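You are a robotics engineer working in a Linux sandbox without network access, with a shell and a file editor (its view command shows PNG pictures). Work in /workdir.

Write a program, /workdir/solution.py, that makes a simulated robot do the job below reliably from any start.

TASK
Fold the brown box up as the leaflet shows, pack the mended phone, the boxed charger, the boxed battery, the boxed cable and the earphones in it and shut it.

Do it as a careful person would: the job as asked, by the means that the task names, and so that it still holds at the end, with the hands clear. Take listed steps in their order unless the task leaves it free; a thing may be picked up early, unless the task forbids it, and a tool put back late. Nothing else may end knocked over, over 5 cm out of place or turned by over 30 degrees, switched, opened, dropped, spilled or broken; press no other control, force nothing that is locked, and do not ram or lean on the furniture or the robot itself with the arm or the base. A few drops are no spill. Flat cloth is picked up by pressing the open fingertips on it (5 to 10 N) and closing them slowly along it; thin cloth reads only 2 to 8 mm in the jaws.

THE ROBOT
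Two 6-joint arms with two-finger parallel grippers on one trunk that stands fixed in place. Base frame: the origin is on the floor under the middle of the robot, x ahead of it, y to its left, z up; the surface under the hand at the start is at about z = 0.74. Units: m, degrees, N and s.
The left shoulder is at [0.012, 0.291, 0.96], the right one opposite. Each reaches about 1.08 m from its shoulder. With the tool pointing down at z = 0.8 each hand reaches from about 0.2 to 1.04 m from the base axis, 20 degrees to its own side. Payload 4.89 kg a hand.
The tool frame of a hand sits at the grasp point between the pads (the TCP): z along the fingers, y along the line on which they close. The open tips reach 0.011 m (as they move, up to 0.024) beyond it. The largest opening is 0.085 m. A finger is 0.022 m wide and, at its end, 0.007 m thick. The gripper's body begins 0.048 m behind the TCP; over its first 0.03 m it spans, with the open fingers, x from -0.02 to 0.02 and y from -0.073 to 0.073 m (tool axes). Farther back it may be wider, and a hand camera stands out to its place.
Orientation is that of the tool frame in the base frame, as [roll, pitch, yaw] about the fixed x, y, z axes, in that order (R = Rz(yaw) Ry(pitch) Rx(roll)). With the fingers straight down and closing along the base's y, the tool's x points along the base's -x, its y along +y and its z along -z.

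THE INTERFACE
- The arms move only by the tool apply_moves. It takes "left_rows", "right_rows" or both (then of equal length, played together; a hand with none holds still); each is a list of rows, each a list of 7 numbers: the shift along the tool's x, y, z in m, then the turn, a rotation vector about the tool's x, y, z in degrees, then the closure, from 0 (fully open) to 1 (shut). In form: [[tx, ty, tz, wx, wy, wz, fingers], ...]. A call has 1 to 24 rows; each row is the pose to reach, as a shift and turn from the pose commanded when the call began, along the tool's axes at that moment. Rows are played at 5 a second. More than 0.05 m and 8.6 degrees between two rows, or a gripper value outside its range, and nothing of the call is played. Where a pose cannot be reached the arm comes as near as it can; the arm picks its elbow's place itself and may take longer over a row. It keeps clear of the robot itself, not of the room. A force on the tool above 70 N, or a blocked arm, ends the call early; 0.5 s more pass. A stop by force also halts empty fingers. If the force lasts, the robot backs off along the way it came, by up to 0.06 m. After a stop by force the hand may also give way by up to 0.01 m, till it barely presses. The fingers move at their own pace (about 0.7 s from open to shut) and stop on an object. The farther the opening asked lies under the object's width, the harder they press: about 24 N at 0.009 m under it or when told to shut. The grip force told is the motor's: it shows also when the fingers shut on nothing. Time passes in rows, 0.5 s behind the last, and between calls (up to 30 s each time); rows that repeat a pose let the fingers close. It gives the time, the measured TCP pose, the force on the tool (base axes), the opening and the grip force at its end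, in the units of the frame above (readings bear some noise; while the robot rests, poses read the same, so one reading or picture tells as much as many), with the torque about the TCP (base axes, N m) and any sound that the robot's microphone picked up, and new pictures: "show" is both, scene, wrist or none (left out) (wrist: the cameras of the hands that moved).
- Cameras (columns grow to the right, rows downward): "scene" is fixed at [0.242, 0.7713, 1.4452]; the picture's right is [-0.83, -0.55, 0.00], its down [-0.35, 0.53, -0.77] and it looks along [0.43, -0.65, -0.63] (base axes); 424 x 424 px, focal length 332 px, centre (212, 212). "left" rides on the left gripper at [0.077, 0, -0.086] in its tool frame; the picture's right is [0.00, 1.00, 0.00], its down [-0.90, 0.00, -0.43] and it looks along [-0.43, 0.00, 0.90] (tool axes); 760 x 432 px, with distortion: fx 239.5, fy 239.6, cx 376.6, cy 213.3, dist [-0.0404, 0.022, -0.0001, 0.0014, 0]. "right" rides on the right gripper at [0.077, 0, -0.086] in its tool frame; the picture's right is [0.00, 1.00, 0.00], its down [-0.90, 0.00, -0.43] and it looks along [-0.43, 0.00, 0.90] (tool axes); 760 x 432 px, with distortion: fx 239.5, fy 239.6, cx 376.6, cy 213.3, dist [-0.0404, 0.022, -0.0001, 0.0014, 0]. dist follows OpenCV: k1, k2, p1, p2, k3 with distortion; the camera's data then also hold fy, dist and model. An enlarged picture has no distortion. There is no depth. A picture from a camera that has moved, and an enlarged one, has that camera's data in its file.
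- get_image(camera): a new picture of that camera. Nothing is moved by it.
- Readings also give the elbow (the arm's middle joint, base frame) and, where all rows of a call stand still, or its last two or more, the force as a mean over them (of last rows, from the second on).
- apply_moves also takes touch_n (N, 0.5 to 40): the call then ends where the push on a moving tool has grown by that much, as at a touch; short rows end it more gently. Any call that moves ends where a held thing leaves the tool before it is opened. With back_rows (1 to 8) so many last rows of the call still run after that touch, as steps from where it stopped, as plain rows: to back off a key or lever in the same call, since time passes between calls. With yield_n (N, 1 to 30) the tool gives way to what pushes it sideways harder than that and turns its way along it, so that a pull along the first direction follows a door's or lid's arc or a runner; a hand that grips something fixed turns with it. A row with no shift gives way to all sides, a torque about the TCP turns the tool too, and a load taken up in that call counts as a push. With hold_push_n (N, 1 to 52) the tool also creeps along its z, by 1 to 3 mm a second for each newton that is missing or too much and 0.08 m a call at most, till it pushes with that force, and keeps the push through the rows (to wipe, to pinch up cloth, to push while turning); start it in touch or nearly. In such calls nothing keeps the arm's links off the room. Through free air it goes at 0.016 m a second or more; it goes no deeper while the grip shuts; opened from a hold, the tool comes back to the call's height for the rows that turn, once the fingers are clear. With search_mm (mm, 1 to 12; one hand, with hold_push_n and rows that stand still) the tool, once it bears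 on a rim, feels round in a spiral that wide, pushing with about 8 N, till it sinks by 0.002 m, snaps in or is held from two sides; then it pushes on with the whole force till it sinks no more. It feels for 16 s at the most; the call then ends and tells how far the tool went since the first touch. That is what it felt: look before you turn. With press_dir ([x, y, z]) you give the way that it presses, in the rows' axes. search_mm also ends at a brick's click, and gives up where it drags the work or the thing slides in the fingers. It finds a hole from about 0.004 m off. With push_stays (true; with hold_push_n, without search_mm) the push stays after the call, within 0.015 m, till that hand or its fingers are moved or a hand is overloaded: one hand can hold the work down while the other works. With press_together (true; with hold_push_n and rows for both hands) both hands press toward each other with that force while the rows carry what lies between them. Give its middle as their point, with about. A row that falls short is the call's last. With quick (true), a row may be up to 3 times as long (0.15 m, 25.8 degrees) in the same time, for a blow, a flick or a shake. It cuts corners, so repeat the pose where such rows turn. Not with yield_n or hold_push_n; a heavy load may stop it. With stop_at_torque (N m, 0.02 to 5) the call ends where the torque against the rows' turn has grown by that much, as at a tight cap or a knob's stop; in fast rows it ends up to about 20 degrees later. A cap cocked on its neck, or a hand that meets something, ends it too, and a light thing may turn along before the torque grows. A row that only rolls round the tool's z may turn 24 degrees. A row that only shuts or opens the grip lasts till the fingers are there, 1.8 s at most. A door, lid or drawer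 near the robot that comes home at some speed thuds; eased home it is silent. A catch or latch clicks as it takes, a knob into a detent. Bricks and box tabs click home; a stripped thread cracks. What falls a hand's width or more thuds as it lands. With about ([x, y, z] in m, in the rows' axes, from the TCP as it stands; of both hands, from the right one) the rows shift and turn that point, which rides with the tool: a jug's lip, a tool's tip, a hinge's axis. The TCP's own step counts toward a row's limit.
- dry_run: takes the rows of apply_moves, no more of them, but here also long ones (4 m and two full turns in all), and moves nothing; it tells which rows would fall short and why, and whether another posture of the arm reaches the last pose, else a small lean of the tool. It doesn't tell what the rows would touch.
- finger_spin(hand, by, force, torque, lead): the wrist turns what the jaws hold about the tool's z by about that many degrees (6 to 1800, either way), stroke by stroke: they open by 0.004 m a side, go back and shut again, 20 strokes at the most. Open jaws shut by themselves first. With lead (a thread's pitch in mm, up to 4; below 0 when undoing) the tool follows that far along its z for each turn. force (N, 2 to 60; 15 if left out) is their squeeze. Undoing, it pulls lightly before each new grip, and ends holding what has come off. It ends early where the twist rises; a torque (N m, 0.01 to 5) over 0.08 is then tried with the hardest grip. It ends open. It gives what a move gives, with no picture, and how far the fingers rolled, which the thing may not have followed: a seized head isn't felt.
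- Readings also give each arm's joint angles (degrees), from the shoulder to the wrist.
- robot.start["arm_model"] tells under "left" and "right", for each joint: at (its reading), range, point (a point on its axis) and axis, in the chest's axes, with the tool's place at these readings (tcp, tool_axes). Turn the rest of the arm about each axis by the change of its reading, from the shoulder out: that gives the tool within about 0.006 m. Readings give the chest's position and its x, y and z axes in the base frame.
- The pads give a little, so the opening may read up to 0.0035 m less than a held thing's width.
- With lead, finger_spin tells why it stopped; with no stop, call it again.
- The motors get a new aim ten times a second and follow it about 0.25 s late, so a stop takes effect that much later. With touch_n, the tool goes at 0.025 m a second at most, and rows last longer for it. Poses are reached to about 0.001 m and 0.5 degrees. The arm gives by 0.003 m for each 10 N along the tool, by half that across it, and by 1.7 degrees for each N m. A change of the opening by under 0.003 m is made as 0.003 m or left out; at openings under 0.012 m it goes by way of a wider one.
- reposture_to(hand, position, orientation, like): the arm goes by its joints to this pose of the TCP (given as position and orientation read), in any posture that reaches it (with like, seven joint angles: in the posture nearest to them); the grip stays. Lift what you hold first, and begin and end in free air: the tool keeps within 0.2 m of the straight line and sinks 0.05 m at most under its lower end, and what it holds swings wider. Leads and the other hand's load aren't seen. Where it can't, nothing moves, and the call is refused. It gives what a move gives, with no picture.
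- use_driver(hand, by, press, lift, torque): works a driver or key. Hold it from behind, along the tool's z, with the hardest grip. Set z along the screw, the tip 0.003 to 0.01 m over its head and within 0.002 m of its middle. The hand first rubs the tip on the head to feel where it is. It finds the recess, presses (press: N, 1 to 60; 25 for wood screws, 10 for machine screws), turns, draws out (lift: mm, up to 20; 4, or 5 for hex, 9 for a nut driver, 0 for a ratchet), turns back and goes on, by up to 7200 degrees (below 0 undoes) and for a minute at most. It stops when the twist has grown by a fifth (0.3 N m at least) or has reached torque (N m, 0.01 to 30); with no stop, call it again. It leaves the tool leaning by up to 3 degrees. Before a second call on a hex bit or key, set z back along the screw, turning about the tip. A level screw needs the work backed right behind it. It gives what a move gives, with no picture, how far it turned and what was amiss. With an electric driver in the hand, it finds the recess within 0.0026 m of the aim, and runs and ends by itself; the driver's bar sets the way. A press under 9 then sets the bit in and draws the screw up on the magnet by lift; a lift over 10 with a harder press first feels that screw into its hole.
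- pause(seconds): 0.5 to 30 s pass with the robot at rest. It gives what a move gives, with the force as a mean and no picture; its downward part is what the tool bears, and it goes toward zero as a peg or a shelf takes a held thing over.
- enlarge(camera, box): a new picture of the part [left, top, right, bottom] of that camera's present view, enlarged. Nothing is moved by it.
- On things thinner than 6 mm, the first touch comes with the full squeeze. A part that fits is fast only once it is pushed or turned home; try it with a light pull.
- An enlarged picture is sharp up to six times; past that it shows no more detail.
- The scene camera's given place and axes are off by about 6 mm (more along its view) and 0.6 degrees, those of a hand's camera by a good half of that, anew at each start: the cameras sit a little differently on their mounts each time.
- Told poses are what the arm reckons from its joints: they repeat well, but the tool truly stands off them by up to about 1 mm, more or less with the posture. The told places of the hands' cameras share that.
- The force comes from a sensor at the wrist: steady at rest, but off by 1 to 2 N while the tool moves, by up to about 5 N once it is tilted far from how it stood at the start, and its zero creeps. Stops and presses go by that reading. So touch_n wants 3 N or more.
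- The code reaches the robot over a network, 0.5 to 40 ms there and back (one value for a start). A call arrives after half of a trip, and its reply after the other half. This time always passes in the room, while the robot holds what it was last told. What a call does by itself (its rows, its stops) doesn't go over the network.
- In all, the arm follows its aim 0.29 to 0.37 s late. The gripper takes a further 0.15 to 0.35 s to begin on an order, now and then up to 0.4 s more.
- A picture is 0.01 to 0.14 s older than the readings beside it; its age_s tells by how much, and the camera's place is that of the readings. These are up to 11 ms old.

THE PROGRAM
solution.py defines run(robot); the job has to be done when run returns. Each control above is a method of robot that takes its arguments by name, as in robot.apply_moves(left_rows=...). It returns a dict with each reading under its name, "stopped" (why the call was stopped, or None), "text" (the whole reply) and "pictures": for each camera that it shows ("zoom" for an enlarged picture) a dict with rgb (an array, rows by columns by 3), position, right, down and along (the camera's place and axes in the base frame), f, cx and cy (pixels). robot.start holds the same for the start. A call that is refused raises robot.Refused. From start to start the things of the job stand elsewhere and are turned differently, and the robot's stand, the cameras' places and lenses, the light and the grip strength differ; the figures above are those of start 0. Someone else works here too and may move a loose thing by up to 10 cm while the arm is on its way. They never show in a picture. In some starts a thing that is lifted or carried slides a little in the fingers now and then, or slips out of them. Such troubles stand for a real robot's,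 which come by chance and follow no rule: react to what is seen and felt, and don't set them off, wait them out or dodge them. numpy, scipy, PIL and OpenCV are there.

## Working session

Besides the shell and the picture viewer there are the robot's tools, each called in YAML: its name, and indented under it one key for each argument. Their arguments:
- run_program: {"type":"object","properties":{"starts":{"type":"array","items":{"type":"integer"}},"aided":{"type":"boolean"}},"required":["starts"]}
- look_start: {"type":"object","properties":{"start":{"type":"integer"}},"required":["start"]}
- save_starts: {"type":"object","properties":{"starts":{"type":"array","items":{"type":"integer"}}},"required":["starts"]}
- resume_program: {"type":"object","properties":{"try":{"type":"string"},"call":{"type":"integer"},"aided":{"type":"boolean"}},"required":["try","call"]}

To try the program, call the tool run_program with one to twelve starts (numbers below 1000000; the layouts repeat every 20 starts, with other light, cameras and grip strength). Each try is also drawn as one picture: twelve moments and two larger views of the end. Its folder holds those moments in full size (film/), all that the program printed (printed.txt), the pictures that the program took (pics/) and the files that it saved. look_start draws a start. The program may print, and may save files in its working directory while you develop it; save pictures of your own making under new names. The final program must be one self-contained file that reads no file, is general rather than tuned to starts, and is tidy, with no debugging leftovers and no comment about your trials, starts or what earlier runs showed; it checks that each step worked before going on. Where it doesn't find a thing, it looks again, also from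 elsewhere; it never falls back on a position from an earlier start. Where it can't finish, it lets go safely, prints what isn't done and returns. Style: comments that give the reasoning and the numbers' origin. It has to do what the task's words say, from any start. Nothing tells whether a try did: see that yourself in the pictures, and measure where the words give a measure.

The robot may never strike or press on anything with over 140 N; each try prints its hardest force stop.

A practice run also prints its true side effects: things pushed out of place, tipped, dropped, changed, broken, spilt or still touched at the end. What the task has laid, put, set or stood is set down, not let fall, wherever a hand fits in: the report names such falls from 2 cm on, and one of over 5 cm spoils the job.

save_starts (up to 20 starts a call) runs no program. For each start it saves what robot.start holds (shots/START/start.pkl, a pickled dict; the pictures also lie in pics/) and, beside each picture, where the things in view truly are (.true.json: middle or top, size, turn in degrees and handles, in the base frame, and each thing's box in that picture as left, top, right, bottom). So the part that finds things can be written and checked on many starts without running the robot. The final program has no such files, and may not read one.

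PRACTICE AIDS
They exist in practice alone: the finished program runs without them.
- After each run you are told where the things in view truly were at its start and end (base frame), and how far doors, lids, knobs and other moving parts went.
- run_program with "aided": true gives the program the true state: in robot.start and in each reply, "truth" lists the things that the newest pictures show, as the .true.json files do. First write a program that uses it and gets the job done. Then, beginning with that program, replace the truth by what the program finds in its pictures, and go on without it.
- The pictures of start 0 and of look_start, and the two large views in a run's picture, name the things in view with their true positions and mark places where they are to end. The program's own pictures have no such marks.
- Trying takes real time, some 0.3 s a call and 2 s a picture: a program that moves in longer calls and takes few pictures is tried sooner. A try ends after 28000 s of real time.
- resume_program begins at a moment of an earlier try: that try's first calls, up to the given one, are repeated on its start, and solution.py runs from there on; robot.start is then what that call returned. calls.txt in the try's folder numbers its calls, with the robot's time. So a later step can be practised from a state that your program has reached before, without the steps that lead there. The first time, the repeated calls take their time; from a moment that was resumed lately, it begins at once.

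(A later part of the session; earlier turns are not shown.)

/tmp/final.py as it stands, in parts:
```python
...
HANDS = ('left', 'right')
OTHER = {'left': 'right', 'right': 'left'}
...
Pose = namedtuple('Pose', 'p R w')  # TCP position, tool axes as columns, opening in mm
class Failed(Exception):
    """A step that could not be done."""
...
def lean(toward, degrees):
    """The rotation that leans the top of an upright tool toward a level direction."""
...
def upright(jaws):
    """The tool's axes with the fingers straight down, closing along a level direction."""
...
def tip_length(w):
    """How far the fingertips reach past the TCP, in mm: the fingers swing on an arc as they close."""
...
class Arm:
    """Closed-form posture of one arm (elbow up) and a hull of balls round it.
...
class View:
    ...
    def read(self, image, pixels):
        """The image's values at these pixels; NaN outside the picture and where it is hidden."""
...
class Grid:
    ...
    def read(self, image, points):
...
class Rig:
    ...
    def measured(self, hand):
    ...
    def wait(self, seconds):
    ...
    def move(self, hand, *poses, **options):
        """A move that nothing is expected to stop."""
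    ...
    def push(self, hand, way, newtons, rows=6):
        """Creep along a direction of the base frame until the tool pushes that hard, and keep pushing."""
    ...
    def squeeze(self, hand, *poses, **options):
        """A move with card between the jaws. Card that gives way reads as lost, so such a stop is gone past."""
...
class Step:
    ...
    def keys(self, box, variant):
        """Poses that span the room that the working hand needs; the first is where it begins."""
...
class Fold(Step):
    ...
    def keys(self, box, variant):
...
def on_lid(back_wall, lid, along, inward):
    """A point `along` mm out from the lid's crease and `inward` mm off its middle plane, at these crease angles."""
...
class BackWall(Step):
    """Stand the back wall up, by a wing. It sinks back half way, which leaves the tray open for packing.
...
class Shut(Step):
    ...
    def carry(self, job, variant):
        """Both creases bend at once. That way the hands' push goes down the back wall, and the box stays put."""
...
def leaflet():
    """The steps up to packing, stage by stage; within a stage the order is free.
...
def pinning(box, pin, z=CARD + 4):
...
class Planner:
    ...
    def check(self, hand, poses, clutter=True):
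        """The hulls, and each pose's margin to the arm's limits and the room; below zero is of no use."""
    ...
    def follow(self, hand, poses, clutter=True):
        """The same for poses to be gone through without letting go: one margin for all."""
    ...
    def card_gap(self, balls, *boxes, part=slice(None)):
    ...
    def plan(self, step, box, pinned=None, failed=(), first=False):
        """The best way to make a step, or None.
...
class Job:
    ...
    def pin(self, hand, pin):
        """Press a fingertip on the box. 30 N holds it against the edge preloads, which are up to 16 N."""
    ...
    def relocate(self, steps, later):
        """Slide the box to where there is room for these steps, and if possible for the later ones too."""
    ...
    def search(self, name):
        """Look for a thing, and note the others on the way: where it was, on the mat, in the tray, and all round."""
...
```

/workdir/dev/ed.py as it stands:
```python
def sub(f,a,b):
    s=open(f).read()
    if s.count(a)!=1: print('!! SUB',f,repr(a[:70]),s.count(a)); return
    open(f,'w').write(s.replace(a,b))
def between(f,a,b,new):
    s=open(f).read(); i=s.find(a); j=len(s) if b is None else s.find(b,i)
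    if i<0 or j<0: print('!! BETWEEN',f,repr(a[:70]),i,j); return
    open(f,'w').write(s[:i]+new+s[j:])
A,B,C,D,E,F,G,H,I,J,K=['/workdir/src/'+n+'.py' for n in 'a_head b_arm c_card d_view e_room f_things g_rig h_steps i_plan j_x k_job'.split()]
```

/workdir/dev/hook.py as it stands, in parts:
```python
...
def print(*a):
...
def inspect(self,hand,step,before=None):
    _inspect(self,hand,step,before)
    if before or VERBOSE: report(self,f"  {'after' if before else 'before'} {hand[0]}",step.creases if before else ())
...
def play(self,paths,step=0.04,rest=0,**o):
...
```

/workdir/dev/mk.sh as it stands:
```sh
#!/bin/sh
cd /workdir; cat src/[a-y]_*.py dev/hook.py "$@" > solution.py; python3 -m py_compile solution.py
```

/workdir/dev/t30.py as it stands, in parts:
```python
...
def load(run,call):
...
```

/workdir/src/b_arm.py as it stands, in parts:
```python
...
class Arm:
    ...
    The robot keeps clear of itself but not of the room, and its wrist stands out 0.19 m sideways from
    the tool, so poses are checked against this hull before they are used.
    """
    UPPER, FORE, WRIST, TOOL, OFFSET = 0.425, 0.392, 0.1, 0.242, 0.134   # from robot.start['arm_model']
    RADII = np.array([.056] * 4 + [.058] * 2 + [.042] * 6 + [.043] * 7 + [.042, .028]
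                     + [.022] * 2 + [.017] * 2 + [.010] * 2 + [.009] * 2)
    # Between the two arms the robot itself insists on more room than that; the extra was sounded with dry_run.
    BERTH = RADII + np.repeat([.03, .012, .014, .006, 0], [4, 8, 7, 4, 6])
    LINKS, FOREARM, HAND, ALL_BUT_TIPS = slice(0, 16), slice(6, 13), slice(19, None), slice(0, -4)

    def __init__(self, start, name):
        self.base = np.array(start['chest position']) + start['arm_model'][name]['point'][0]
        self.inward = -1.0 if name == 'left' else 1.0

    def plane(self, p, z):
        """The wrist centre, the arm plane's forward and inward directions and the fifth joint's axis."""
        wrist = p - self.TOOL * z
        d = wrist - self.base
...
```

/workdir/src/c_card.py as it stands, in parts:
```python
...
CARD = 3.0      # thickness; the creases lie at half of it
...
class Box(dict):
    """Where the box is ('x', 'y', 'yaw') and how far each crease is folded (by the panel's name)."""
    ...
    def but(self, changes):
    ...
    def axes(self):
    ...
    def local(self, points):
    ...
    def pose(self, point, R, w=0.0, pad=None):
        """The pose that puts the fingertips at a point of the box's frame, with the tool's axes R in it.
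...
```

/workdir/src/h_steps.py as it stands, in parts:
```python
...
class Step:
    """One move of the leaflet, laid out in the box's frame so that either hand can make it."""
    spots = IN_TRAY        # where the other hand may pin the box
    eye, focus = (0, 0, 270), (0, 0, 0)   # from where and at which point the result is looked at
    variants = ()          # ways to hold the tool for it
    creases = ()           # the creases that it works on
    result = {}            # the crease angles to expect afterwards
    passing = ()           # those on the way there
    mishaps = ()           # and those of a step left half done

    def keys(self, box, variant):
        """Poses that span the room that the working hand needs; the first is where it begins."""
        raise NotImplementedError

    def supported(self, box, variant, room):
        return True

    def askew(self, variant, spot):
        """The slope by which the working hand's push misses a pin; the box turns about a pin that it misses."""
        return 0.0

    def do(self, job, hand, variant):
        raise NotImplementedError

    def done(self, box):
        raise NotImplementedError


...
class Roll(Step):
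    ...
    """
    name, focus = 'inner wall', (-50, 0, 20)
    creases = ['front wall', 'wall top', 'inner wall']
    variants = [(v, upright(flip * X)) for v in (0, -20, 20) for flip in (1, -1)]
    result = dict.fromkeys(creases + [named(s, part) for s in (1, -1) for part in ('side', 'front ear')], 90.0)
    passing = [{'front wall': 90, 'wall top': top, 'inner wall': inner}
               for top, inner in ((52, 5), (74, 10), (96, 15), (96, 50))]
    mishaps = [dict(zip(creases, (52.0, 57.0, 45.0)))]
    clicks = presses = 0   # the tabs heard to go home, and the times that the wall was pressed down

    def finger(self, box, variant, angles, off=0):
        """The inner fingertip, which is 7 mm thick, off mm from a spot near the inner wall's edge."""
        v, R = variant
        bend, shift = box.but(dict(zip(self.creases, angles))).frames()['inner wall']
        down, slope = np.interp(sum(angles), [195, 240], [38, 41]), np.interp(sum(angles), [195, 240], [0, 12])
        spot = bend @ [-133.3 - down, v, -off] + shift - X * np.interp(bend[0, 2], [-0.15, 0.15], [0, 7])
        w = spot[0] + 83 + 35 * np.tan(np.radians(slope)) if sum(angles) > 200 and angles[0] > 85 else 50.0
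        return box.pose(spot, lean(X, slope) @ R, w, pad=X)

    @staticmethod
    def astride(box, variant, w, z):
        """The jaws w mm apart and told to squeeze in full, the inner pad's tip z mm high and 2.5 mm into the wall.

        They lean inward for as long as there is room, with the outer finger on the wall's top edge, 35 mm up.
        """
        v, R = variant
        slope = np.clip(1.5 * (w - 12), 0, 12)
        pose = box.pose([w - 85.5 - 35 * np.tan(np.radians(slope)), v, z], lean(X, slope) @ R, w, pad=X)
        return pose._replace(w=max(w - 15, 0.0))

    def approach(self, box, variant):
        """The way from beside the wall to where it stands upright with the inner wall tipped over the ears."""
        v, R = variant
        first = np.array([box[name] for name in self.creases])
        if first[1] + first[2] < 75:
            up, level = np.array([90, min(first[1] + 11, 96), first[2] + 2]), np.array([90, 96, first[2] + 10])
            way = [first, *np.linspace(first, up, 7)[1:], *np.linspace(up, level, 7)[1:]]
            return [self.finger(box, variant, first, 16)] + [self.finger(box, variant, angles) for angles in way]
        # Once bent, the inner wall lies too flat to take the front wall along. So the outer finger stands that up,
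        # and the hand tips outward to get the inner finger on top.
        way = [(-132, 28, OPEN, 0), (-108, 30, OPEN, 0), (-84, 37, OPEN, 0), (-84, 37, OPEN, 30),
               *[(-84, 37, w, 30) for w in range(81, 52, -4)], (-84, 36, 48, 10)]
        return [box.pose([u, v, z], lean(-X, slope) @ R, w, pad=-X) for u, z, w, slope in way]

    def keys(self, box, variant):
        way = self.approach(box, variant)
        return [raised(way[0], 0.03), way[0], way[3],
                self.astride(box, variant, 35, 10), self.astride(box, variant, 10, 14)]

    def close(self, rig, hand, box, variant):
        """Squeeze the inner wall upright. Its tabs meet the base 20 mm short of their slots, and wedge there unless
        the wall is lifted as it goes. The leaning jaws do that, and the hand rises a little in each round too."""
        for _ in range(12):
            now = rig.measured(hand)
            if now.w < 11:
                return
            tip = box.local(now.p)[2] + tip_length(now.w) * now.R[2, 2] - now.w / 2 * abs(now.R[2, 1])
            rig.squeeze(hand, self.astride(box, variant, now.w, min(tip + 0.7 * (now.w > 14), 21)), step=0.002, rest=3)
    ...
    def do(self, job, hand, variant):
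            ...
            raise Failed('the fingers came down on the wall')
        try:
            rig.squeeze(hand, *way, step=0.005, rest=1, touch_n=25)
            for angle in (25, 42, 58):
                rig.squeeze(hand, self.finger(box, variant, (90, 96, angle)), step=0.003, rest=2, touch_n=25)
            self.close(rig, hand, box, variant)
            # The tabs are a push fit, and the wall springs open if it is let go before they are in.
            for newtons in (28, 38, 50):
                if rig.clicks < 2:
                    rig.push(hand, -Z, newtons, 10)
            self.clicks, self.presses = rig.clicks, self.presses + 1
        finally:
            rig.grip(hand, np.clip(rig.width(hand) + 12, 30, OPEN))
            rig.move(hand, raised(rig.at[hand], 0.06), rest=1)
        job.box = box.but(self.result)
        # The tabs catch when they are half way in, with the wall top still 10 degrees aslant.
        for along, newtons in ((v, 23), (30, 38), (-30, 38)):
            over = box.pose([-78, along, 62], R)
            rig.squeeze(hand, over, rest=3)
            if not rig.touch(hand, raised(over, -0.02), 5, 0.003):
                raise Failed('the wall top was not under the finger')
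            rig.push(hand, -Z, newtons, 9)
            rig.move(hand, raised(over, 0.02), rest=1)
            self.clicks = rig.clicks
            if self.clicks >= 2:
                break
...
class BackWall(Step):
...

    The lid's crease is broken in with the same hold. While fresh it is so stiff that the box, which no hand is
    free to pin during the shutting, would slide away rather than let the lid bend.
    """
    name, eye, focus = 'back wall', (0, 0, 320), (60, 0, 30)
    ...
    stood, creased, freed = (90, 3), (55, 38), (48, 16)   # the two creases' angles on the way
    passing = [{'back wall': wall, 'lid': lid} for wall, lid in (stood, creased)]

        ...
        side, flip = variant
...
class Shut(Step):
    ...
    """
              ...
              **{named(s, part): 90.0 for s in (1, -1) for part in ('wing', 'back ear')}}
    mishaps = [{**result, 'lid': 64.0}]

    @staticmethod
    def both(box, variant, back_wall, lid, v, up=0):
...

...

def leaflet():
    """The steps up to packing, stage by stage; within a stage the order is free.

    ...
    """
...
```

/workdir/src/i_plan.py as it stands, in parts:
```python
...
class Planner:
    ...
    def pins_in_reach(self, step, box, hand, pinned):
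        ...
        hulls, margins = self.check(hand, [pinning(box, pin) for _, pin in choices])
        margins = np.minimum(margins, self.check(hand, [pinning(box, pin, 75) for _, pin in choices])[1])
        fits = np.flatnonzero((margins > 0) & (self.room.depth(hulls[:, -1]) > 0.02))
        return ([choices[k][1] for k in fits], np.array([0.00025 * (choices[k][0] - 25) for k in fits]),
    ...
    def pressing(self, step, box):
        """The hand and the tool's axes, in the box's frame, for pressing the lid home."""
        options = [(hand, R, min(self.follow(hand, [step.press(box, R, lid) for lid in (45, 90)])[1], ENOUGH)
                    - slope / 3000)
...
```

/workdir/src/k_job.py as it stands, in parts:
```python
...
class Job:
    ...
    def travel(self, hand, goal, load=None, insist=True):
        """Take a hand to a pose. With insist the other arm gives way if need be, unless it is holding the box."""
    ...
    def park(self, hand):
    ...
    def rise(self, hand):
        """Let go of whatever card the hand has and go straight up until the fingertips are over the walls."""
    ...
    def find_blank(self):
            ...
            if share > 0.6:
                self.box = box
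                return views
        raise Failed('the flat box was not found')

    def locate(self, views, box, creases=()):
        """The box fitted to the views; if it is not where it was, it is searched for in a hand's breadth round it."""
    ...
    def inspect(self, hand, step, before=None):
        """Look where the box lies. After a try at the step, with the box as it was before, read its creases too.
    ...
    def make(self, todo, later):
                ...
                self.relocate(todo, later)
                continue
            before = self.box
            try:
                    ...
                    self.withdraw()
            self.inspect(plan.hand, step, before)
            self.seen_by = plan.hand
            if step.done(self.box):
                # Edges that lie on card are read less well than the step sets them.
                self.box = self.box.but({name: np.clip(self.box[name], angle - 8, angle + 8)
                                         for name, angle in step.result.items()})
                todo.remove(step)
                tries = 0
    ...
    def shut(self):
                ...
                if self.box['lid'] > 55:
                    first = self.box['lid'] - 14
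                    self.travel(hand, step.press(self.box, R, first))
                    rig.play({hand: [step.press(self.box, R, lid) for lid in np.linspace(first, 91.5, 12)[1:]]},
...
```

```bash
cd /workdir && cat > /tmp/e4.py <<'E'
exec(open('dev/ed.py').read())
# pinning arm against the raised lid
sub(I,"""        margins = np.minimum(margins, self.check(hand, [pinning(box, pin, 75) for _, pin in choices])[1])
""","""        margins = np.min([margins, self.check(hand, [pinning(box, pin, 75) for _, pin in choices])[1],
                          self.card_gap(hulls, box, *map(box.but, step.passing), part=Arm.ALL_BUT_HAND)], 0)
""")
sub(B,"    LINKS, FOREARM, HAND, ALL_BUT_TIPS = slice(0, 16), slice(6, 13), slice(19, None), slice(0, -4)\n",
"    LINKS, FOREARM, HAND = slice(0, 16), slice(6, 13), slice(19, None)\n    ALL_BUT_HAND, ALL_BUT_TIPS = slice(0, 19), slice(0, -4)\n")
sub(H,"passing = [{'back wall': wall, 'lid': lid} for wall, lid in (stood, creased)]","passing = [{'back wall': wall, 'lid': lid} for wall, lid in (stood, (90, 12), creased)]")
# roll
sub(H,"""                if rig.clicks < 2:
                    rig.push(hand, -Z, newtons, 10)
            self.clicks, self.presses = rig.clicks, self.presses + 1
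        finally:
""","""                rig.push(hand, -Z, newtons, 10)
                if rig.clicks >= 2:
                    break
            self.clicks, self.presses = rig.clicks, self.presses + 1
        finally:
            # The push comes off before the jaws open, or the hand would shoot down on the base.
            rig.squeeze(hand, rig.measured(hand)._replace(w=rig.at[hand].w), rest=2)
""")
sub(H,"        for along, newtons in ((v, 23), (30, 38), (-30, 38)):\n","        for along in (v, 30, -30):\n")
sub(H,"    mishaps = ()           # and those of a step left half done\n","    mishaps = ()           # and those of a step left half done\n    leeway = 8             # how far from its result a step that is done may leave a crease\n")
sub(H,"    clicks = presses = 0   # the tabs heard","    leeway = 0             # the slots leave none\n    clicks = presses = 0   # the tabs heard")
sub(K,"""                self.box = box
                return
        raise Failed('the box is not to be seen')""","""                self.box = box
                return views
        raise Failed('the box is not to be seen')""")
sub(K,"""            self.inspect(plan.hand, step, before)
            self.seen_by = plan.hand
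""","""            views = self.inspect(plan.hand, step, before)
            self.seen_by = plan.hand
""")
sub(K,"""                self.box = self.box.but({name: np.clip(self.box[name], angle - 8, angle + 8)
                                         for name, angle in step.result.items()})
""","""                angles = {name: np.clip(self.box[name], angle - step.leeway, angle + step.leeway)
                          for name, angle in step.result.items()}
                self.box = self.locate(views, self.box.but(angles))[0]
""")
between(H,"    @staticmethod\n    def press(box, R, lid):","def leaflet():",'''    @staticmethod
    def on_top(box, R, lid):
        return box.pose(on_lid(90, lid, 125, -CARD / 2), R)

    def press(self, job, hand, R):
        """A fingertip presses the lid down, and stays until the creases have taken their set."""
        rig, box = job.rig, job.box
        way = [self.on_top(box, R, lid) for lid in np.linspace(box['lid'] - 14, 91.5, 12)]
        job.travel(hand, way[0])
        for draw in (0.007, 0.012, 0):
            rig.play({hand: [pose for pose in way[:-1] if pose.p[2] < rig.at[hand].p[2] - 0.002] + way[-1:]},
                     rest=2, touch_n=15)
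            high = rig.measured(hand).p[2] - way[-1].p[2]
            if high < 0.02 or not draw:
                break
            # The flap has landed on the front wall. Drawn back by the lid, the back wall leans and takes it off.
            rig.push(hand, -Z, 6)
            here = rig.at[hand]
            rig.move(hand, here._replace(p=here.p + draw * box.axes @ X - 0.004 * Z), step=0.002, rest=2)
        self.felt_home += high < 0.005
        rig.wait(7)
        job.box = box.but(self.result if high < 0.02 else {'lid': 75.0})

    def done(self, box):
        """The lid's slope is read to 3 degrees; one that seems to gape by more has to be felt home a second time."""
        gape = 180 - box['back wall'] - box['lid']
        return (self.felt_home > 0 and gape < (3 if self.felt_home == 1 else 7) and box['back wall'] > 84
                and min(box['left wing'], box['right wing']) > 60)


''')
sub(H,"    mishaps = [{**result, 'lid': 64.0}]\n","    mishaps = [{**result, 'lid': 64.0}]\n    felt_home = 0   # the times that the lid was pressed all the way down\n")
between(K,"                    first = self.box['lid'] - 14\n","                    continue\n                self.park(hand)","""                    step.press(self, hand, R)
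                    self.rise(hand)
""")
sub(I,"step.press(box, R, lid) for lid in (45, 90)","step.on_top(box, R, lid) for lid in (45, 90)")
E
python3 /tmp/e4.py; sed -i 's/    _inspect(self,hand,step,before)$/    views=_inspect(self,hand,step,before)/; s/^    if before or VERBOSE: report(self,f"  {.after. if before else .before.} {hand\[0\]}",step.creases if before else ())$/&\n    return views/' dev/hook.py; grep -n -A4 "^def inspect" dev/hook.py; awk '/def shut/,/def withdraw/' src/k_job.py; cat dev/res.py; cat dev/core.py; grep -n "^44[0-9]\|^45[0-9]" runs/092_start53/calls.txt | cut -c1-150; python3 -c "
import pickle; S,_=pickle.load(open('runs/092_start53/state.pkl','rb')); print(sorted(S))"
```

```text
75:def inspect(self,hand,step,before=None):
76-    views=_inspect(self,hand,step,before)
77-    if before or VERBOSE: report(self,f"  {'after' if before else 'before'} {hand[0]}",step.creases if before else ())
78-    return views
79-def attempt(self,step,plan):
    def shut(self):
        rig, step = self.rig, Shut()
        for tries in itertools.count():
            hand, R = self.planner.pressing(step, self.box)
            self.park(OTHER[hand])
            # Seen from low down on the near side, a lid that gapes by a few millimetres stands out against the bench.
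            step.eye = (0, 240 * np.sign(self.box.local(rig.arms[hand].base)[1]), 200)
            self.inspect(hand, step, self.box)
            if step.done(self.box):
                return
            if tries == 6:
                raise Failed('the lid does not stay shut')
            try:
                if self.box['lid'] > 55:
                    step.press(self, hand, R)
                    self.rise(hand)
                    continue
                self.park(hand)
                plan = self.planner.plan(step, self.box, failed=self.failed[step.name])
                if plan is None:
                    self.relocate([step], [])
                    continue
                self.failed[step.name].append(plan)   # counts only if the lid is still open after this
                for hand, pose in step.keys(self.box, plan.variant)[0].items():
                    self.travel(hand, pose, insist=False)
                step.carry(self, plan.variant)
            except Failed as trouble:
                print(f'lid: {trouble}')

    def withdraw(self):
# usage: res.py RUN CALL runfile  -> builds solution.py that restores the job's state of that moment
import sys,pickle,zlib,base64,subprocess
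run,call,f=sys.argv[1],int(sys.argv[2]),sys.argv[3:] or ['dev/r3.py']
import glob
S,r=pickle.load(open(sorted(glob.glob(f'/workdir/runs/{run}*/state.pkl'),key=len)[0],'rb'))
if call not in S: sys.exit(f'no such mark {list(S)}')
blob=base64.b85encode(zlib.compress(pickle.dumps((S[call],r)),9))
open('/workdir/dev/_blob.py','w').write(f'BLOB={blob!r}\nCALL={call}\n')
subprocess.run(['/workdir/dev/mk.sh','dev/_blob.py',*f])
import os,glob,pickle,json,time,sys
from PIL import Image
for f in sorted(glob.glob('/workdir/src/[a-y]_*.py')): exec(compile(open(f).read(),f,'exec'))
np.set_printoptions(precision=4,suppress=True,linewidth=200)
def start(s): return pickle.load(open(f'/workdir/shots/{s}/start.pkl','rb'))
def truth(s):
    T={}
    for c in ['scene','left','right']:
        for t in json.load(open(f'/workdir/shots/{s}/pics/000_{c}.true.json'))['things']: T.setdefault(t['name'],t)
    return T
def truebox(T):
    b=T['brown box']; C=np.array(b['centre'][:2]); A=[];B=[]
    for n,t in T.items():
        k={'left side':(0,111.5),'right side':(0,-111.5),'front wall':(-81.5,0),'back wall':(81.5,0)}.get(n[10:])
        if k and 'pivot' in t: A.append(k); B.append(t['pivot'][:2])
    A=np.array(A+[(0,0)])/1000; B=np.array(B+[C]); a=A-A.mean(0); c=B-B.mean(0)
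    th=np.degrees(np.arctan2((a[:,0]*c[:,1]-a[:,1]*c[:,0]).sum(),(a*c).sum())) if len(A)>2 else b['yaw']+90
    C=B.mean(0)-turn(Z,th)[:2,:2]@A.mean(0)
    box=Box.flat(C[0],C[1],th)
    for n,t in T.items():
        k=n[10:].replace('lid wing','wing').replace('lid flap','flap')
        if 'now' in t and k in PANELS: box[k]=t['now']
    return box
def overlay(view,box,scale=1):
    im=view.rgb.copy(); im[view.hidden>0]//=2; im[...,2][view.hidden>0]+=60
    im=cv2.resize(im,None,fx=scale,fy=scale,interpolation=cv2.INTER_CUBIC)
    _,_,px,n=outline_points(view,box); off=find_edges(view,px,n,2)
    for p,o in zip(px,off): cv2.circle(im,tuple(np.round((p+.5)*scale-.5).astype(int)),1,(0,255,0) if abs(o)<1.2 else (255,0,0),-1)
    return im
def loadviews(path,s):
    D=pickle.load(open(path,'rb')); m={c:np.zeros(6) for c in('left','right','scene')}; S=start(s%20); arms={h:Arm(S,h) for h in HANDS}; V=[]
    for c,p,at in D:
        v=View(p,c,m)
        for h in HANDS:
            sh=slice(0,16) if h==c else slice(None); v.hide(arms[h].hull([Pose(*at[h])])[0][0][sh],Arm.RADII[sh])
        V.append(v)
    return V
def err(b,tb): return np.round([(b['x']-tb['x'])*1000,(b['y']-tb['y'])*1000,wrap(b['yaw']-tb['yaw'])],1)
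def loadlog(path):
    L=pickle.load(open(path+'/log.pkl','rb')); s=int(path.split('start')[1].split('_')[0])%20; S=start(s); arms={h:Arm(S,h) for h in HANDS}
    m={k:v.copy() for k,v in L[-1]['mounts'].items()}
    for e in L:
        p=dict(e['picture']); p['rgb']=cv2.imdecode(np.frombuffer(p['rgb'],np.uint8),-1); c=e['camera']; v=View(p,c,m)
        for h in HANDS:
            sh=slice(0,16) if h==c else slice(None); v.hide(arms[h].hull([Pose(*e['at'][h])])[0][0][sh],Arm.RADII[sh])
        e['view']=v; e['box']=Box(e['box'])
    return L,arms
class Fake:
    """kinematic stand-in for the robot: blank pictures, exact moves"""
TRUEROOM={0:(.39,-.59),2:(.43,-.62),3:(.336,-.59),4:(.336,-.71),5:(.44,-.60),6:(.29,-.68),8:(.34,-.68),9:(.336,-.70),10:(.385,-.655),11:(.44,-.64),12:(.43,-.62),13:(.435,-.56),14:(.335,-.65),15:(.385,-.62),16:(.488,-.56),17:(.39,-.62),18:(.488,-.59),19:(.34,-.55)}
def roomof(path):
    L,arms=loadlog(path); n=[i for i,e in enumerate(L) if e['by'][-1]=='survey' and e['camera']=='scene'][-1]
    V=[e['view'] for e in L[:n+1]]; pair=[e['view'] for e in L if 'look_beyond' in e['by']]; V=[v for v in V if v not in pair[1::2]]
    return Room(V,list(zip(pair[::2],pair[1::2])),L[n]['box']),L[n]['box'],arms
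def rough(s):
    S=start(s)
    class Rb: start=S
    rig=Rig(Rb); b=truebox(truth(s)); import os
    V=loadviews(f'runs/044_start{s}/survey.pkl',s) if os.path.exists(f'runs/044_start{s}') else [rig.view(c,S['pictures'][c]) for c in ('left','right','scene')]
    R=Room(V,[(V[0],V[0])],b)
    if s in TRUEROOM: R.front=(X,TRUEROOM[s][0]); R.wall=(Y,TRUEROOM[s][1])
    return R,b,rig.arms
def drawroom(R,V,boxes=(),scale=2):
    g=R.grid; im=np.dstack([R.agreed(np.array([v.from_above(v.rgb[...,k],g) for v in V]),0.5) for k in range(3)]).astype('u1')
    for n,d in (R.front,R.wall): im[abs(R.spots@n-d)<0.002]=(255,0,0)
    im[abs(R.free)<0.005]=(0,255,0)
    for p in R.tall.data[:-1]:
        c=np.round(g.cells(p)).astype(int)
        if (c>=0).all() and (c<g.size).all(): im[c[1],c[0]]=(255,0,255) if p[2]>TABLE+0.3 else (0,0,255)
    for b in boxes:
        for c in np.round(g.cells(b.rim())).astype(int): im[c[1],c[0]]=(255,255,0)
    return cv2.resize(np.ascontiguousarray(im.transpose(1,0,2)[::-1,::-1][90:370,40:430]),None,fx=scale,fy=scale,interpolation=cv2.INTER_NEAREST)
440:440 1115.8 s apply_moves
441:441 1118.1 s apply_moves
442:442 1121.0 s apply_moves
443:443 1125.3 s apply_moves
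444:444 1125.3 s get_image
445:445 1125.3 s get_image
446:446 1125.4 s get_image
447:447 1129.4 s apply_moves
448:448 1129.4 s get_image
449:449 1129.5 s get_image
450:450 1129.5 s get_image
451:451 1133.5 s apply_moves
452:452 1135.4 s apply_moves
453:453 1136.6 s apply_moves
454:454 1139.1 s apply_moves
455:455 1140.8 s apply_moves
456:456 1140.8 s get_image
457:457 1144.2 s apply_moves
458:458 1144.2 s get_image
459:459 1150.8 s apply_moves
[0, 31, 52, 76, 95, 123, 148, 180, 205, 241, 264, 291, 316, 345, 349, 366, 383, 399, 415, 432, 500, 553]
```

```bash
cd /workdir && cat > dev/t53.py <<'E'
exec(open('/workdir/dev/t30.py').read().split("if __name__")[0])
import re
for d in sorted(glob.glob('runs/092_*'))+sorted(glob.glob('runs/088_*')):
    tr=open(d+'/trace.txt').read(); m=re.search(r'#(\d+) back wall by (\w+) score (-?\d+).*pin (.*)',tr)
    P,box,s=load(d[5:],int(m.group(1))); t=time.process_time(); plan=P.plan(BackWall(),box)
    print(d,m.groups()[1:],'->',plan and (plan.hand,round(plan.score*1000),plan.pin[0],plan.pin[1][:,2].round(2)),round(time.process_time()-t,1))
E
python3 dev/t53.py; echo "STAGE=3" > dev/st3.py; python3 dev/res.py 092_start53 432 dev/st3.py dev/r3.py
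```

```text
runs/092_start41 ('right', '28', '(-35, -40) 25') -> ('right', 28, (0, 40), array([ 0.3 ,  0.3 , -0.91])) 0.2
runs/092_start42 ('right', '7', '(-35, 40) 25') -> ('right', 7, (0, 40), array([ 0.42, -0.  , -0.91])) 0.1
runs/092_start43 ('left', '28', '(-35, -70) 25') -> ('left', 28, (0, -70), array([ 0.42, -0.  , -0.91])) 0.2
runs/092_start47 ('right', '9', '(-35, -70) 25') -> ('right', 8, (0, -70), array([ 0.3 , -0.3 , -0.91])) 0.2
runs/092_start49 ('right', '16', '(-35, 40) 25') -> ('right', 16, (0, 40), array([ 0.42, -0.  , -0.91])) 0.1
runs/092_start50 ('left', '18', '(0, -70) 25') -> ('left', 18, (0, -70), array([ 0.42, -0.  , -0.91])) 0.2
runs/092_start51 ('left', '12', '(-35, -70) 25') -> ('left', 12, (0, -70), array([ 0.42, -0.  , -0.91])) 0.1
runs/092_start53 ('left', '28', '(-35, -70) 25') -> ('left', 28, (0, -70), array([ 0.42, -0.  , -0.91])) 0.1
runs/092_start54 ('left', '28', '(-35, -70) 25') -> ('left', 28, (0, -70), array([ 0.42, -0.  , -0.91])) 0.1
runs/092_start55 ('left', '28', '(-35, -40) 25') -> ('left', 28, (0, -40), array([ 0.42, -0.  , -0.91])) 0.1
runs/092_start57 ('left', '28', '(-35, -70) 25') -> ('left', 28, (0, -70), array([ 0.42, -0.  , -0.91])) 0.2
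runs/092_start58 ('right', '12', '(-35, 40) 25') -> ('right', 12, (0, 40), array([ 0.42, -0.  , -0.91])) 0.2
runs/088_start20 ('right', '11', '(-35, 40) 25') -> ('right', 11, (0, 40), array([ 0.42, -0.  , -0.91])) 0.2
runs/088_start24 ('right', '30', '(-35, 40) 25') -> ('right', 30, (0, 40), array([ 0.42, -0.  , -0.91])) 0.2
runs/088_start25 ('left', '28', '(-35, -70) 25') -> ('left', 28, (0, -70), array([ 0.42, -0.  , -0.91])) 0.2
runs/088_start26 ('right', '18', '(-35, 40) 25') -> ('right', 18, (0, 40), array([ 0.42, -0.  , -0.91])) 0.1
runs/088_start27 ('right', '9', '(-35, -70) 25') -> ('right', 9, (0, -70), array([ 0.3 , -0.3 , -0.91])) 0.2
runs/088_start28 ('right', '30', '(-35, 40) 25') -> ('right', 30, (0, 40), array([ 0.42, -0.  , -0.91])) 0.2
runs/088_start30 ('right', '19', '(58, -40) 25') -> ('right', 18, (0, 40), array([ 0.3 ,  0.3 , -0.91])) 0.1
runs/088_start32 ('left', '18', '(-35, -70) 25') -> ('left', 18, (0, -70), array([ 0.42, -0.  , -0.91])) 0.1
runs/088_start33 ('left', '28', '(-35, -70) 25') -> ('left', 28, (0, -70), array([ 0.42, -0.  , -0.91])) 0.2
runs/088_start35 ('right', '17', '(-35, 40) 25') -> ('right', 17, (0, 40), array([ 0.42, -0.  , -0.91])) 0.1
runs/088_start36 ('right', '15', '(-35, 40) 25') -> ('right', 15, (0, 40), array([ 0.42, -0.  , -0.91])) 0.2
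runs/088_start39 ('right', '18', '(-35, 40) 25') -> ('right', 18, (0, 40), array([ 0.42, -0.  , -0.91])) 0.2
```

resume_program:
  try: "092_start53"
  call: 432
  aided: true

```text
start 53: the program ran to its end; ended at 1737 s after 276 calls; force stops 0; side effects: none; picture: runs/093_start53/film.png
truly, at the start (base frame, m): brown box middle [0.641, -0.051, 0.741], turned -61.0 degrees; mended phone middle [0.86, -0.431, 0.754], turned 87.0 degrees; brown box inside top [0.643, -0.05, 0.743], turned -61.0 degrees; boxed charger middle [0.768, -0.446, 0.758], turned 80.0 degrees; boxed battery middle [0.78, -0.341, 0.754], turned 89.0 degrees; boxed cable middle [0.679, -0.436, 0.755], turned 86.0 degrees; earphones middle [0.691, -0.331, 0.755], turned 78.0 degrees; brown box left side middle [0.575, 0.066, 0.741], turned to 0.0 degrees (shut 90.0, open 0.0); brown box front wall middle [0.55, -0.102, 0.741], turned to -0.0 degrees (shut 90.0, open 0.0); brown box left front ear middle [0.482, 0.014, 0.741], turned to -0.0 degrees (shut 90.0, open 0.0); brown box wall top middle [0.528, -0.115, 0.741], turned to -0.0 degrees (shut 90.0, open 0.0); brown box back wall middle [0.732, 0.001, 0.741], turned to -0.0 degrees (shut 90.0, open 0.0); brown box inner wall middle [0.506, -0.127, 0.741], turned to 0.0 degrees (shut 90.0, open 0.0); brown box left back ear middle [0.666, 0.117, 0.741], turned to 0.0 degrees (shut 90.0, open 0.0); brown box right side middle [0.707, -0.168, 0.741], turned to 0.0 degrees (shut 90.0, open 0.0); brown box right front ear middle [0.614, -0.22, 0.741], turned to -0.0 degrees (shut 90.0, open 0.0)
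truly, at the end (base frame, m): brown box middle [0.47, -0.131, 0.741], turned -67.0 degrees; brown box right lid wing middle [0.512, -0.23, 0.788], turned to 87.4 degrees (shut 90.0, open 0.0); brown box right side middle [0.514, -0.233, 0.764], turned to 89.5 degrees (shut 90.0, open 0.0); brown box lid flap middle [0.405, -0.159, 0.804], turned to 93.6 degrees (shut 90.0, open 0.0); brown box wall top middle [0.398, -0.162, 0.786], turned to 93.4 degrees (shut 90.0, open 0.0); brown box lid middle [0.476, -0.128, 0.804], turned to 76.0 degrees (shut 90.0, open 0.0); brown box front wall middle [0.394, -0.163, 0.764], turned to 89.4 degrees (shut 90.0, open 0.0); brown box inner wall middle [0.401, -0.16, 0.764], turned to 85.7 degrees (shut 90.0, open 0.0); brown box back wall middle [0.544, -0.098, 0.764], turned to 90.5 degrees (shut 90.0, open 0.0); brown box left lid wing middle [0.427, -0.032, 0.788], turned to 87.4 degrees (shut 90.0, open 0.0); brown box left side middle [0.425, -0.028, 0.764], turned to 89.5 degrees (shut 90.0, open 0.0); brown box left back ear middle [0.507, -0.02, 0.764], turned to 90.0 degrees (shut 90.0, open 0.0); small black mat middle [0.769, -0.39, 0.743], turned 84.0 degrees
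truly, parts that move: brown box left side turns from 90 (shut) to 0 (open) degrees: 0 at the start, 0 to 159.8 on the way, 89.5 at the end; brown box front wall turns from 90 (shut) to 0 (open) degrees: -0 at the start, -0 to 90.7 on the way, 89.4 at the end; brown box left front ear turns from 90 (shut) to 0 (open) degrees: -0 at the start, -75 to 147 on the way, 89.6 at the end; brown box wall top turns from 90 (shut) to 0 (open) degrees: -0 at the start, -0 to 98.4 on the way, 93.4 at the end; brown box back wall turns from 90 (shut) to 0 (open) degrees: -0 at the start, -0.1 to 90.5 on the way, 90.5 at the end; brown box inner wall turns from 90 (shut) to 0 (open) degrees: 0 at the start, 0 to 111.1 on the way, 85.7 at the end; brown box left back ear turns from 90 (shut) to 0 (open) degrees: 0 at the start, -75 to 142.6 on the way, 90 at the end; brown box right side turns from 90 (shut) to 0 (open) degrees: 0 at the start, 0 to 159.4 on the way, 89.5 at the end
Not done: shutting it
```

```bash
cd /workdir; head -12 runs/093_start53/trace.txt | cut -c1-200; python3 - <<'E'
exec(open('/workdir/dev/core.py').read())
import re
run='093_start53'
S,R=pickle.load(open(f'runs/{run}/state.pkl','rb')); C=pickle.load(open(f'runs/{run}/calls.pkl','rb')); box=Box(S[432]['box']); h='left'
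for call,t,goal,o,r,meas,text in C:
    if 457<call<=482:
        m=Pose(*meas[h]); g=Pose(*list(goal.values())[0])
        print(call,t,list(goal),'goal',box.local(g.p+g.R[:,2]*tip_length(g.w)/1000).round(1),box.local(m.p+m.R[:,2]*tip_length(m.w)/1000).round(1),(np.array(eval(re.search(h+r'_ft_force: (\[.*\])',text).group(1)))@box.axes).round(0),{k:v for k,v in o.items() if k in('hold_push_n','touch_n')},(r or '')[:40],(box.axes.T@m.R[:,2]).round(2))
L=pickle.load(open(f'runs/{run}/log.pkl','rb'))
for l in L[:20]: T=l['truth']; print(l['t'],box.local(np.array(T['brown box']['centre'])).round(0),[T['brown box '+k]['now'] for k in('back wall','lid','lid flap')])
E
```

```text
shutting it #432
1102   after l err=[4.0, 0.0],0.6 wt=98/87 bw=41/39 l=12/14 f=104/92 lbe=92/85 lw=59/59 rbe=94/86 rw=53/59
1144   after l err=[4.6, -0.2],0.4 wt=98/87 bw=86/84 l=66/68 lw=98/87 rw=88/94
1182   after l err=[4.3, -0.0],0.4 wt=98/88 bw=91/89 l=76/77 lw=98/87 rw=19/94
1215   after l err=[3.5, -0.2],0.4 wt=98/90 bw=88/86 l=79/80 lw=100/87 rw=20/94
1248   after l err=[4.1, -0.3],0.3 wt=98/91 bw=92/90 l=75/76 lw=100/87 rw=19/94
1281   after l err=[3.9, -0.2],0.4 wt=98/91 bw=92/90 l=75/76 lw=100/87 rw=19/94
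1315   after l err=[4.1, -0.3],0.6 wt=98/92 bw=92/90 l=75/76 lw=100/87 rw=19/94
shutting it: the lid does not stay shut
shutting it #530
1326   after l err=[4.3, -0.4],0.6 wt=98/92 bw=92/90 l=75/76 lw=100/87 rw=19/94
1359   after l err=[4.1, -0.1],0.4 bw=91/90 l=75/76 lw=100/87 rw=19/94
460 1153.0 ['left'] goal [-14.3  -1.5 124.4] [-14.   -2.1 125.3] [1. 0. 0.] {}  [-0.   -0.01 -1.  ]
461 1156.3 ['left'] goal [-41.3  -1.8  45. ] [-36.8  -3.   77.9] [1. 1. 4.] {'touch_n': 15} stopped in row 9 (left hand): the force  [ 0.01 -0.01 -1.  ]
462 1158.4 ['left'] goal [-36.8  -3.   77.9] [-36.9  -3.   77.7] [2. 1. 6.] {'hold_push_n': 6}  [ 0.01 -0.01 -1.  ]
463 1160.5 ['left'] goal [-30.4  -3.3  72.1] [-31.7  -3.7  76.1] [-3. -0. 11.] {}  [ 0.   -0.01 -1.  ]
464 1161.8 ['left'] goal [-41.3  -1.8  45. ] [-36.   -3.   76.5] [-0.  1.  4.] {'touch_n': 15} stopped in row 3 (left hand): the force  [ 0.   -0.01 -1.  ]
465 1163.9 ['left'] goal [-36.   -3.   76.5] [-36.   -3.   76.2] [-0.  2.  7.] {'hold_push_n': 6}  [ 0.   -0.01 -1.  ]
466 1166.4 ['left'] goal [-24.   -3.3  70.1] [-24.7  -4.2  73.7] [-3. -0.  9.] {}  [ 0.   -0.01 -1.  ]
467 1167.8 ['left'] goal [-41.3  -1.8  45. ] [-28.8  -3.8  74.3] [-1.  0.  2.] {'touch_n': 15} stopped in row 1 (left hand): the force  [ 0.01 -0.01 -1.  ]
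469 1176.3 ['left'] goal [-28.8  -3.8  81.6] [-28.5  -3.9  81.4] [ 0. -0. -0.] {}  [ 0.01 -0.01 -1.  ]
470 1178.5 ['left'] goal [-43.7  79.6 172.3] [-43.4  78.8 171. ] [-1. -1.  2.] {}  [ 0.27 -0.6  -0.76]
472 1182.3 ['left'] goal [ 85.2 163.8 166.5] [ 85.4 162.7 165.3] [ 0. -1.  6.] {}  [-0.36 -0.74 -0.56]
474 1186.7 ['left'] goal [-34.2  -0.6 107.7] [-34.1  -0.3 107.3] [ 0. -0.  0.] {}  [-0.01 -0.   -1.  ]
475 1189.2 ['left'] goal [-50.   -0.7  45. ] [-45.7  -0.9  78.1] [1. 1. 3.] {'touch_n': 15} stopped in row 8 (left hand): the force  [ 0. -0. -1.]
476 1191.2 ['left'] goal [-45.7  -0.9  78.1] [-46.   -0.9  77.8] [3. 1. 6.] {'hold_push_n': 6}  [ 0.   -0.01 -1.  ]
477 1193.3 ['left'] goal [-39.5  -1.   72.1] [-40.4  -1.5  76. ] [-3.  1. 11.] {}  [-0.   -0.01 -1.  ]
478 1194.7 ['left'] goal [-50.   -0.7  45. ] [-44.4  -1.6  77.3] [ 2. -0.  3.] {'touch_n': 15} stopped in row 3 (left hand): the force  [ 0.01 -0.   -1.  ]
479 1196.8 ['left'] goal [-44.4  -1.6  77.3] [-44.4  -1.6  77.1] [1. 1. 5.] {'hold_push_n': 6}  [ 0.01 -0.   -1.  ]
480 1199.2 ['left'] goal [-32.7  -1.7  71.5] [-32.5  -2.7  74.1] [-2. -2.  7.] {}  [ 0.01 -0.01 -1.  ]
481 1200.9 ['left'] goal [-50.   -0.7  45. ] [-45.2  -1.5  74.6] [ 2. -1.  3.] {'touch_n': 15} stopped in row 3 (left hand): the force  [ 0.01 -0.01 -1.  ]
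1099.5 [-2. -1.  1.] [38.7, 14.2, 92.5]
1101.9 [-2. -1.  1.] [38.7, 14.2, 92.5]
1124.7 [-3.  1.  1.] [60.8, 28.6, 92.5]
1124.7 [-3.  1.  1.] [60.8, 28.6, 92.5]
1124.7 [-3.  1.  1.] [60.8, 28.6, 92.5]
1129.0 [-3.  1.  1.] [60.8, 38.9, 92.5]
1129.0 [-3.  1.  1.] [60.8, 38.9, 92.5]
1129.0 [-3.  1.  1.] [60.8, 38.9, 92.5]
1140.3 [-3. -1.  1.] [84.4, 67.7, 92.5]
1143.7 [-3. -1.  1.] [84.4, 67.7, 92.5]
1178.5 [-11.  -1.   1.] [84.4, 77.2, 92.0]
1182.3 [-11.  -1.   1.] [89.2, 77.2, 92.0]
1211.6 [-24.   2.   1.] [86.5, 80.1, 88.5]
1215.4 [-24.   2.   1.] [86.5, 80.1, 88.5]
1244.4 [-33.   1.   1.] [90.2, 76.2, 93.5]
1248.2 [-33.   1.   1.] [90.2, 76.2, 93.5]
1277.5 [-41.   1.   1.] [90.4, 76.1, 93.6]
1281.3 [-41.   1.   1.] [90.4, 76.1, 93.6]
1310.9 [-53.   1.   1.] [90.4, 76.1, 93.6]
1314.7 [-53.   1.   1.] [90.4, 76.1, 93.6]
```

```bash
cd /workdir && cat > /tmp/e5.py <<'E'
exec(open('dev/ed.py').read())
between(H,"    def press(self, job, hand, R):","    def done(self, box):\n        \"\"\"The lid's slope",'''    def press(self, job, hand, R):
        """A fingertip presses the lid down, and stays until the creases have taken their set."""
        rig, box = job.rig, job.box
        way = [self.on_top(box, R, lid) for lid in np.linspace(box['lid'] - 14, 91.5, 12)]
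        job.travel(hand, way[0])
        rig.play({hand: way[1:]}, rest=2, touch_n=15)
        high = rig.measured(hand).p[2] - way[-1].p[2]
        self.felt_home += high < 0.005
        self.landed = high > 0.02
        if not self.landed:
            rig.wait(7)
            job.box = box.but(self.result)

    @staticmethod
    def tucking(box, flip):
        """The way by which one finger pushes a landed flap off the front wall while the other presses the lid down.

        Given are u and z of the latter's tip, the opening and the hand's lean; such a lid stands at 76 degrees.
        """
        way = ((-48, 120, 40, 23), (-48, 84, 40, 23), (-29, 80, 40, 23), (-29, 68, 40, 23),
               (-30, 66, 62, 0), (-31, 50, 62, 0))
        return [box.pose([u, 0, z], lean(-X, slope) @ upright(flip * X), w, pad=X) for u, z, w, slope in way]

''')
sub(H,"    felt_home = 0   # the times that the lid was pressed all the way down\n","    felt_home = 0    # the times that the lid was pressed all the way down\n    landed = False   # whether it stopped high up the last time, with its flap on the front wall\n")
sub(K,"""    def shut(self):
""",'''    def tuck(self, step):
        step.landed = False
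        hand, way = max(((hand, step.tucking(self.box, flip)) for hand in HANDS for flip in (1, -1)),
                        key=lambda option: self.planner.follow(*option)[1])
        self.park(OTHER[hand])
        self.travel(hand, way[0])
        for pose in way[1:]:
            if self.rig.play({hand: [pose]}, 0.004, rest=2, touch_n=15):
                break
        self.rise(hand)

    def shut(self):
''')
sub(K,"""            if tries == 6:
                raise Failed('the lid does not stay shut')
            try:
                if self.box['lid'] > 55:
                    step.press(self, hand, R)
                    self.rise(hand)
                    continue
                self.park(hand)
                plan = self.planner.plan(step, self.box, failed=self.failed[step.name])
                if plan is None:
                    self.relocate([step], [])
                    continue
                self.failed[step.name].append(plan)   # counts only if the lid is still open after this
                for hand, pose in step.keys(self.box, plan.variant)[0].items():
                    self.travel(hand, pose, insist=False)
                step.carry(self, plan.variant)
            except Failed as trouble:
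""","""            if tries == 7:
                raise Failed('the lid does not stay shut')
            try:
                if step.landed:
                    self.tuck(step)
                elif self.box['lid'] > 55:
                    step.press(self, hand, R)
                    self.rise(hand)
                else:
                    self.park(hand)
                    self.carry_lid(step)
            except Failed as trouble:
""")
sub(K,"""    def tuck(self, step):
""","""    def carry_lid(self, step):
        plan = self.planner.plan(step, self.box, failed=self.failed[step.name])
        if plan is None:
            return self.relocate([step], [])
        self.failed[step.name].append(plan)   # counts only if the lid is still open after this
        for hand, pose in step.keys(self.box, plan.variant)[0].items():
            self.travel(hand, pose, insist=False)
        step.carry(self, plan.variant)

    def tuck(self, step):
""")
E
python3 /tmp/e5.py; python3 dev/res.py 092_start53 432 dev/st3.py dev/r3.py
```

```text
(no output)
```

resume_program:
  try: "092_start53"
  call: 432
  aided: true

```text
start 53: the program ran to its end; ended at 1220 s after 56 calls; force stops 0; side effects: none; picture: runs/094_start53/film.png
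truly, at the start (base frame, m): brown box middle [0.641, -0.051, 0.741], turned -61.0 degrees; mended phone middle [0.86, -0.431, 0.754], turned 87.0 degrees; brown box inside top [0.643, -0.05, 0.743], turned -61.0 degrees; boxed charger middle [0.768, -0.446, 0.758], turned 80.0 degrees; boxed battery middle [0.78, -0.341, 0.754], turned 89.0 degrees; boxed cable middle [0.679, -0.436, 0.755], turned 86.0 degrees; earphones middle [0.691, -0.331, 0.755], turned 78.0 degrees; brown box left side middle [0.575, 0.066, 0.741], turned to 0.0 degrees (shut 90.0, open 0.0); brown box front wall middle [0.55, -0.102, 0.741], turned to -0.0 degrees (shut 90.0, open 0.0); brown box left front ear middle [0.482, 0.014, 0.741], turned to -0.0 degrees (shut 90.0, open 0.0); brown box wall top middle [0.528, -0.115, 0.741], turned to -0.0 degrees (shut 90.0, open 0.0); brown box back wall middle [0.732, 0.001, 0.741], turned to -0.0 degrees (shut 90.0, open 0.0); brown box inner wall middle [0.506, -0.127, 0.741], turned to 0.0 degrees (shut 90.0, open 0.0); brown box left back ear middle [0.666, 0.117, 0.741], turned to 0.0 degrees (shut 90.0, open 0.0); brown box right side middle [0.707, -0.168, 0.741], turned to 0.0 degrees (shut 90.0, open 0.0); brown box right front ear middle [0.614, -0.22, 0.741], turned to -0.0 degrees (shut 90.0, open 0.0)
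truly, at the end (base frame, m): brown box middle [0.622, -0.052, 0.741], turned -63.0 degrees; brown box wall top middle [0.552, -0.088, 0.787], turned to 88.6 degrees (shut 90.0, open 0.0); brown box front wall middle [0.549, -0.089, 0.764], turned to 89.3 degrees (shut 90.0, open 0.0); brown box inner wall middle [0.555, -0.086, 0.765], turned to 90.5 degrees (shut 90.0, open 0.0); brown box right side middle [0.672, -0.152, 0.764], turned to 89.8 degrees (shut 90.0, open 0.0); brown box left side middle [0.572, 0.047, 0.764], turned to 89.6 degrees (shut 90.0, open 0.0); brown box left lid wing middle [0.575, 0.045, 0.767], turned to 87.6 degrees (shut 90.0, open 0.0); brown box lid middle [0.626, -0.05, 0.785], turned to 90.8 degrees (shut 90.0, open 0.0); white plug middle [0.627, 0.619, 0.751], turned -90.0 degrees; small black mat middle [0.769, -0.39, 0.743], turned 84.0 degrees; white lead middle [0.533, 0.665, 0.749]
truly, parts that move: brown box left side turns from 90 (shut) to 0 (open) degrees: 0 at the start, 0 to 89.6 on the way, 89.6 at the end; brown box front wall turns from 90 (shut) to 0 (open) degrees: -0 at the start, -0 to 89.4 on the way, 89.3 at the end; brown box left front ear turns from 90 (shut) to 0 (open) degrees: -0 at the start, -0 to 89.6 on the way, 89.6 at the end; brown box wall top turns from 90 (shut) to 0 (open) degrees: -0 at the start, -0 to 88.6 on the way, 88.6 at the end; brown box back wall turns from 90 (shut) to 0 (open) degrees: -0 at the start, -0 to 90.5 on the way, 90.5 at the end; brown box inner wall turns from 90 (shut) to 0 (open) degrees: 0 at the start, 0 to 92.5 on the way, 90.5 at the end; brown box left back ear turns from 90 (shut) to 0 (open) degrees: 0 at the start, 0 to 90 on the way, 90 at the end;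 brown box right side turns from 90 (shut) to 0 (open) degrees: 0 at the start, 0 to 89.8 on the way, 89.8 at the end
The box is folded, packed and shut.
```

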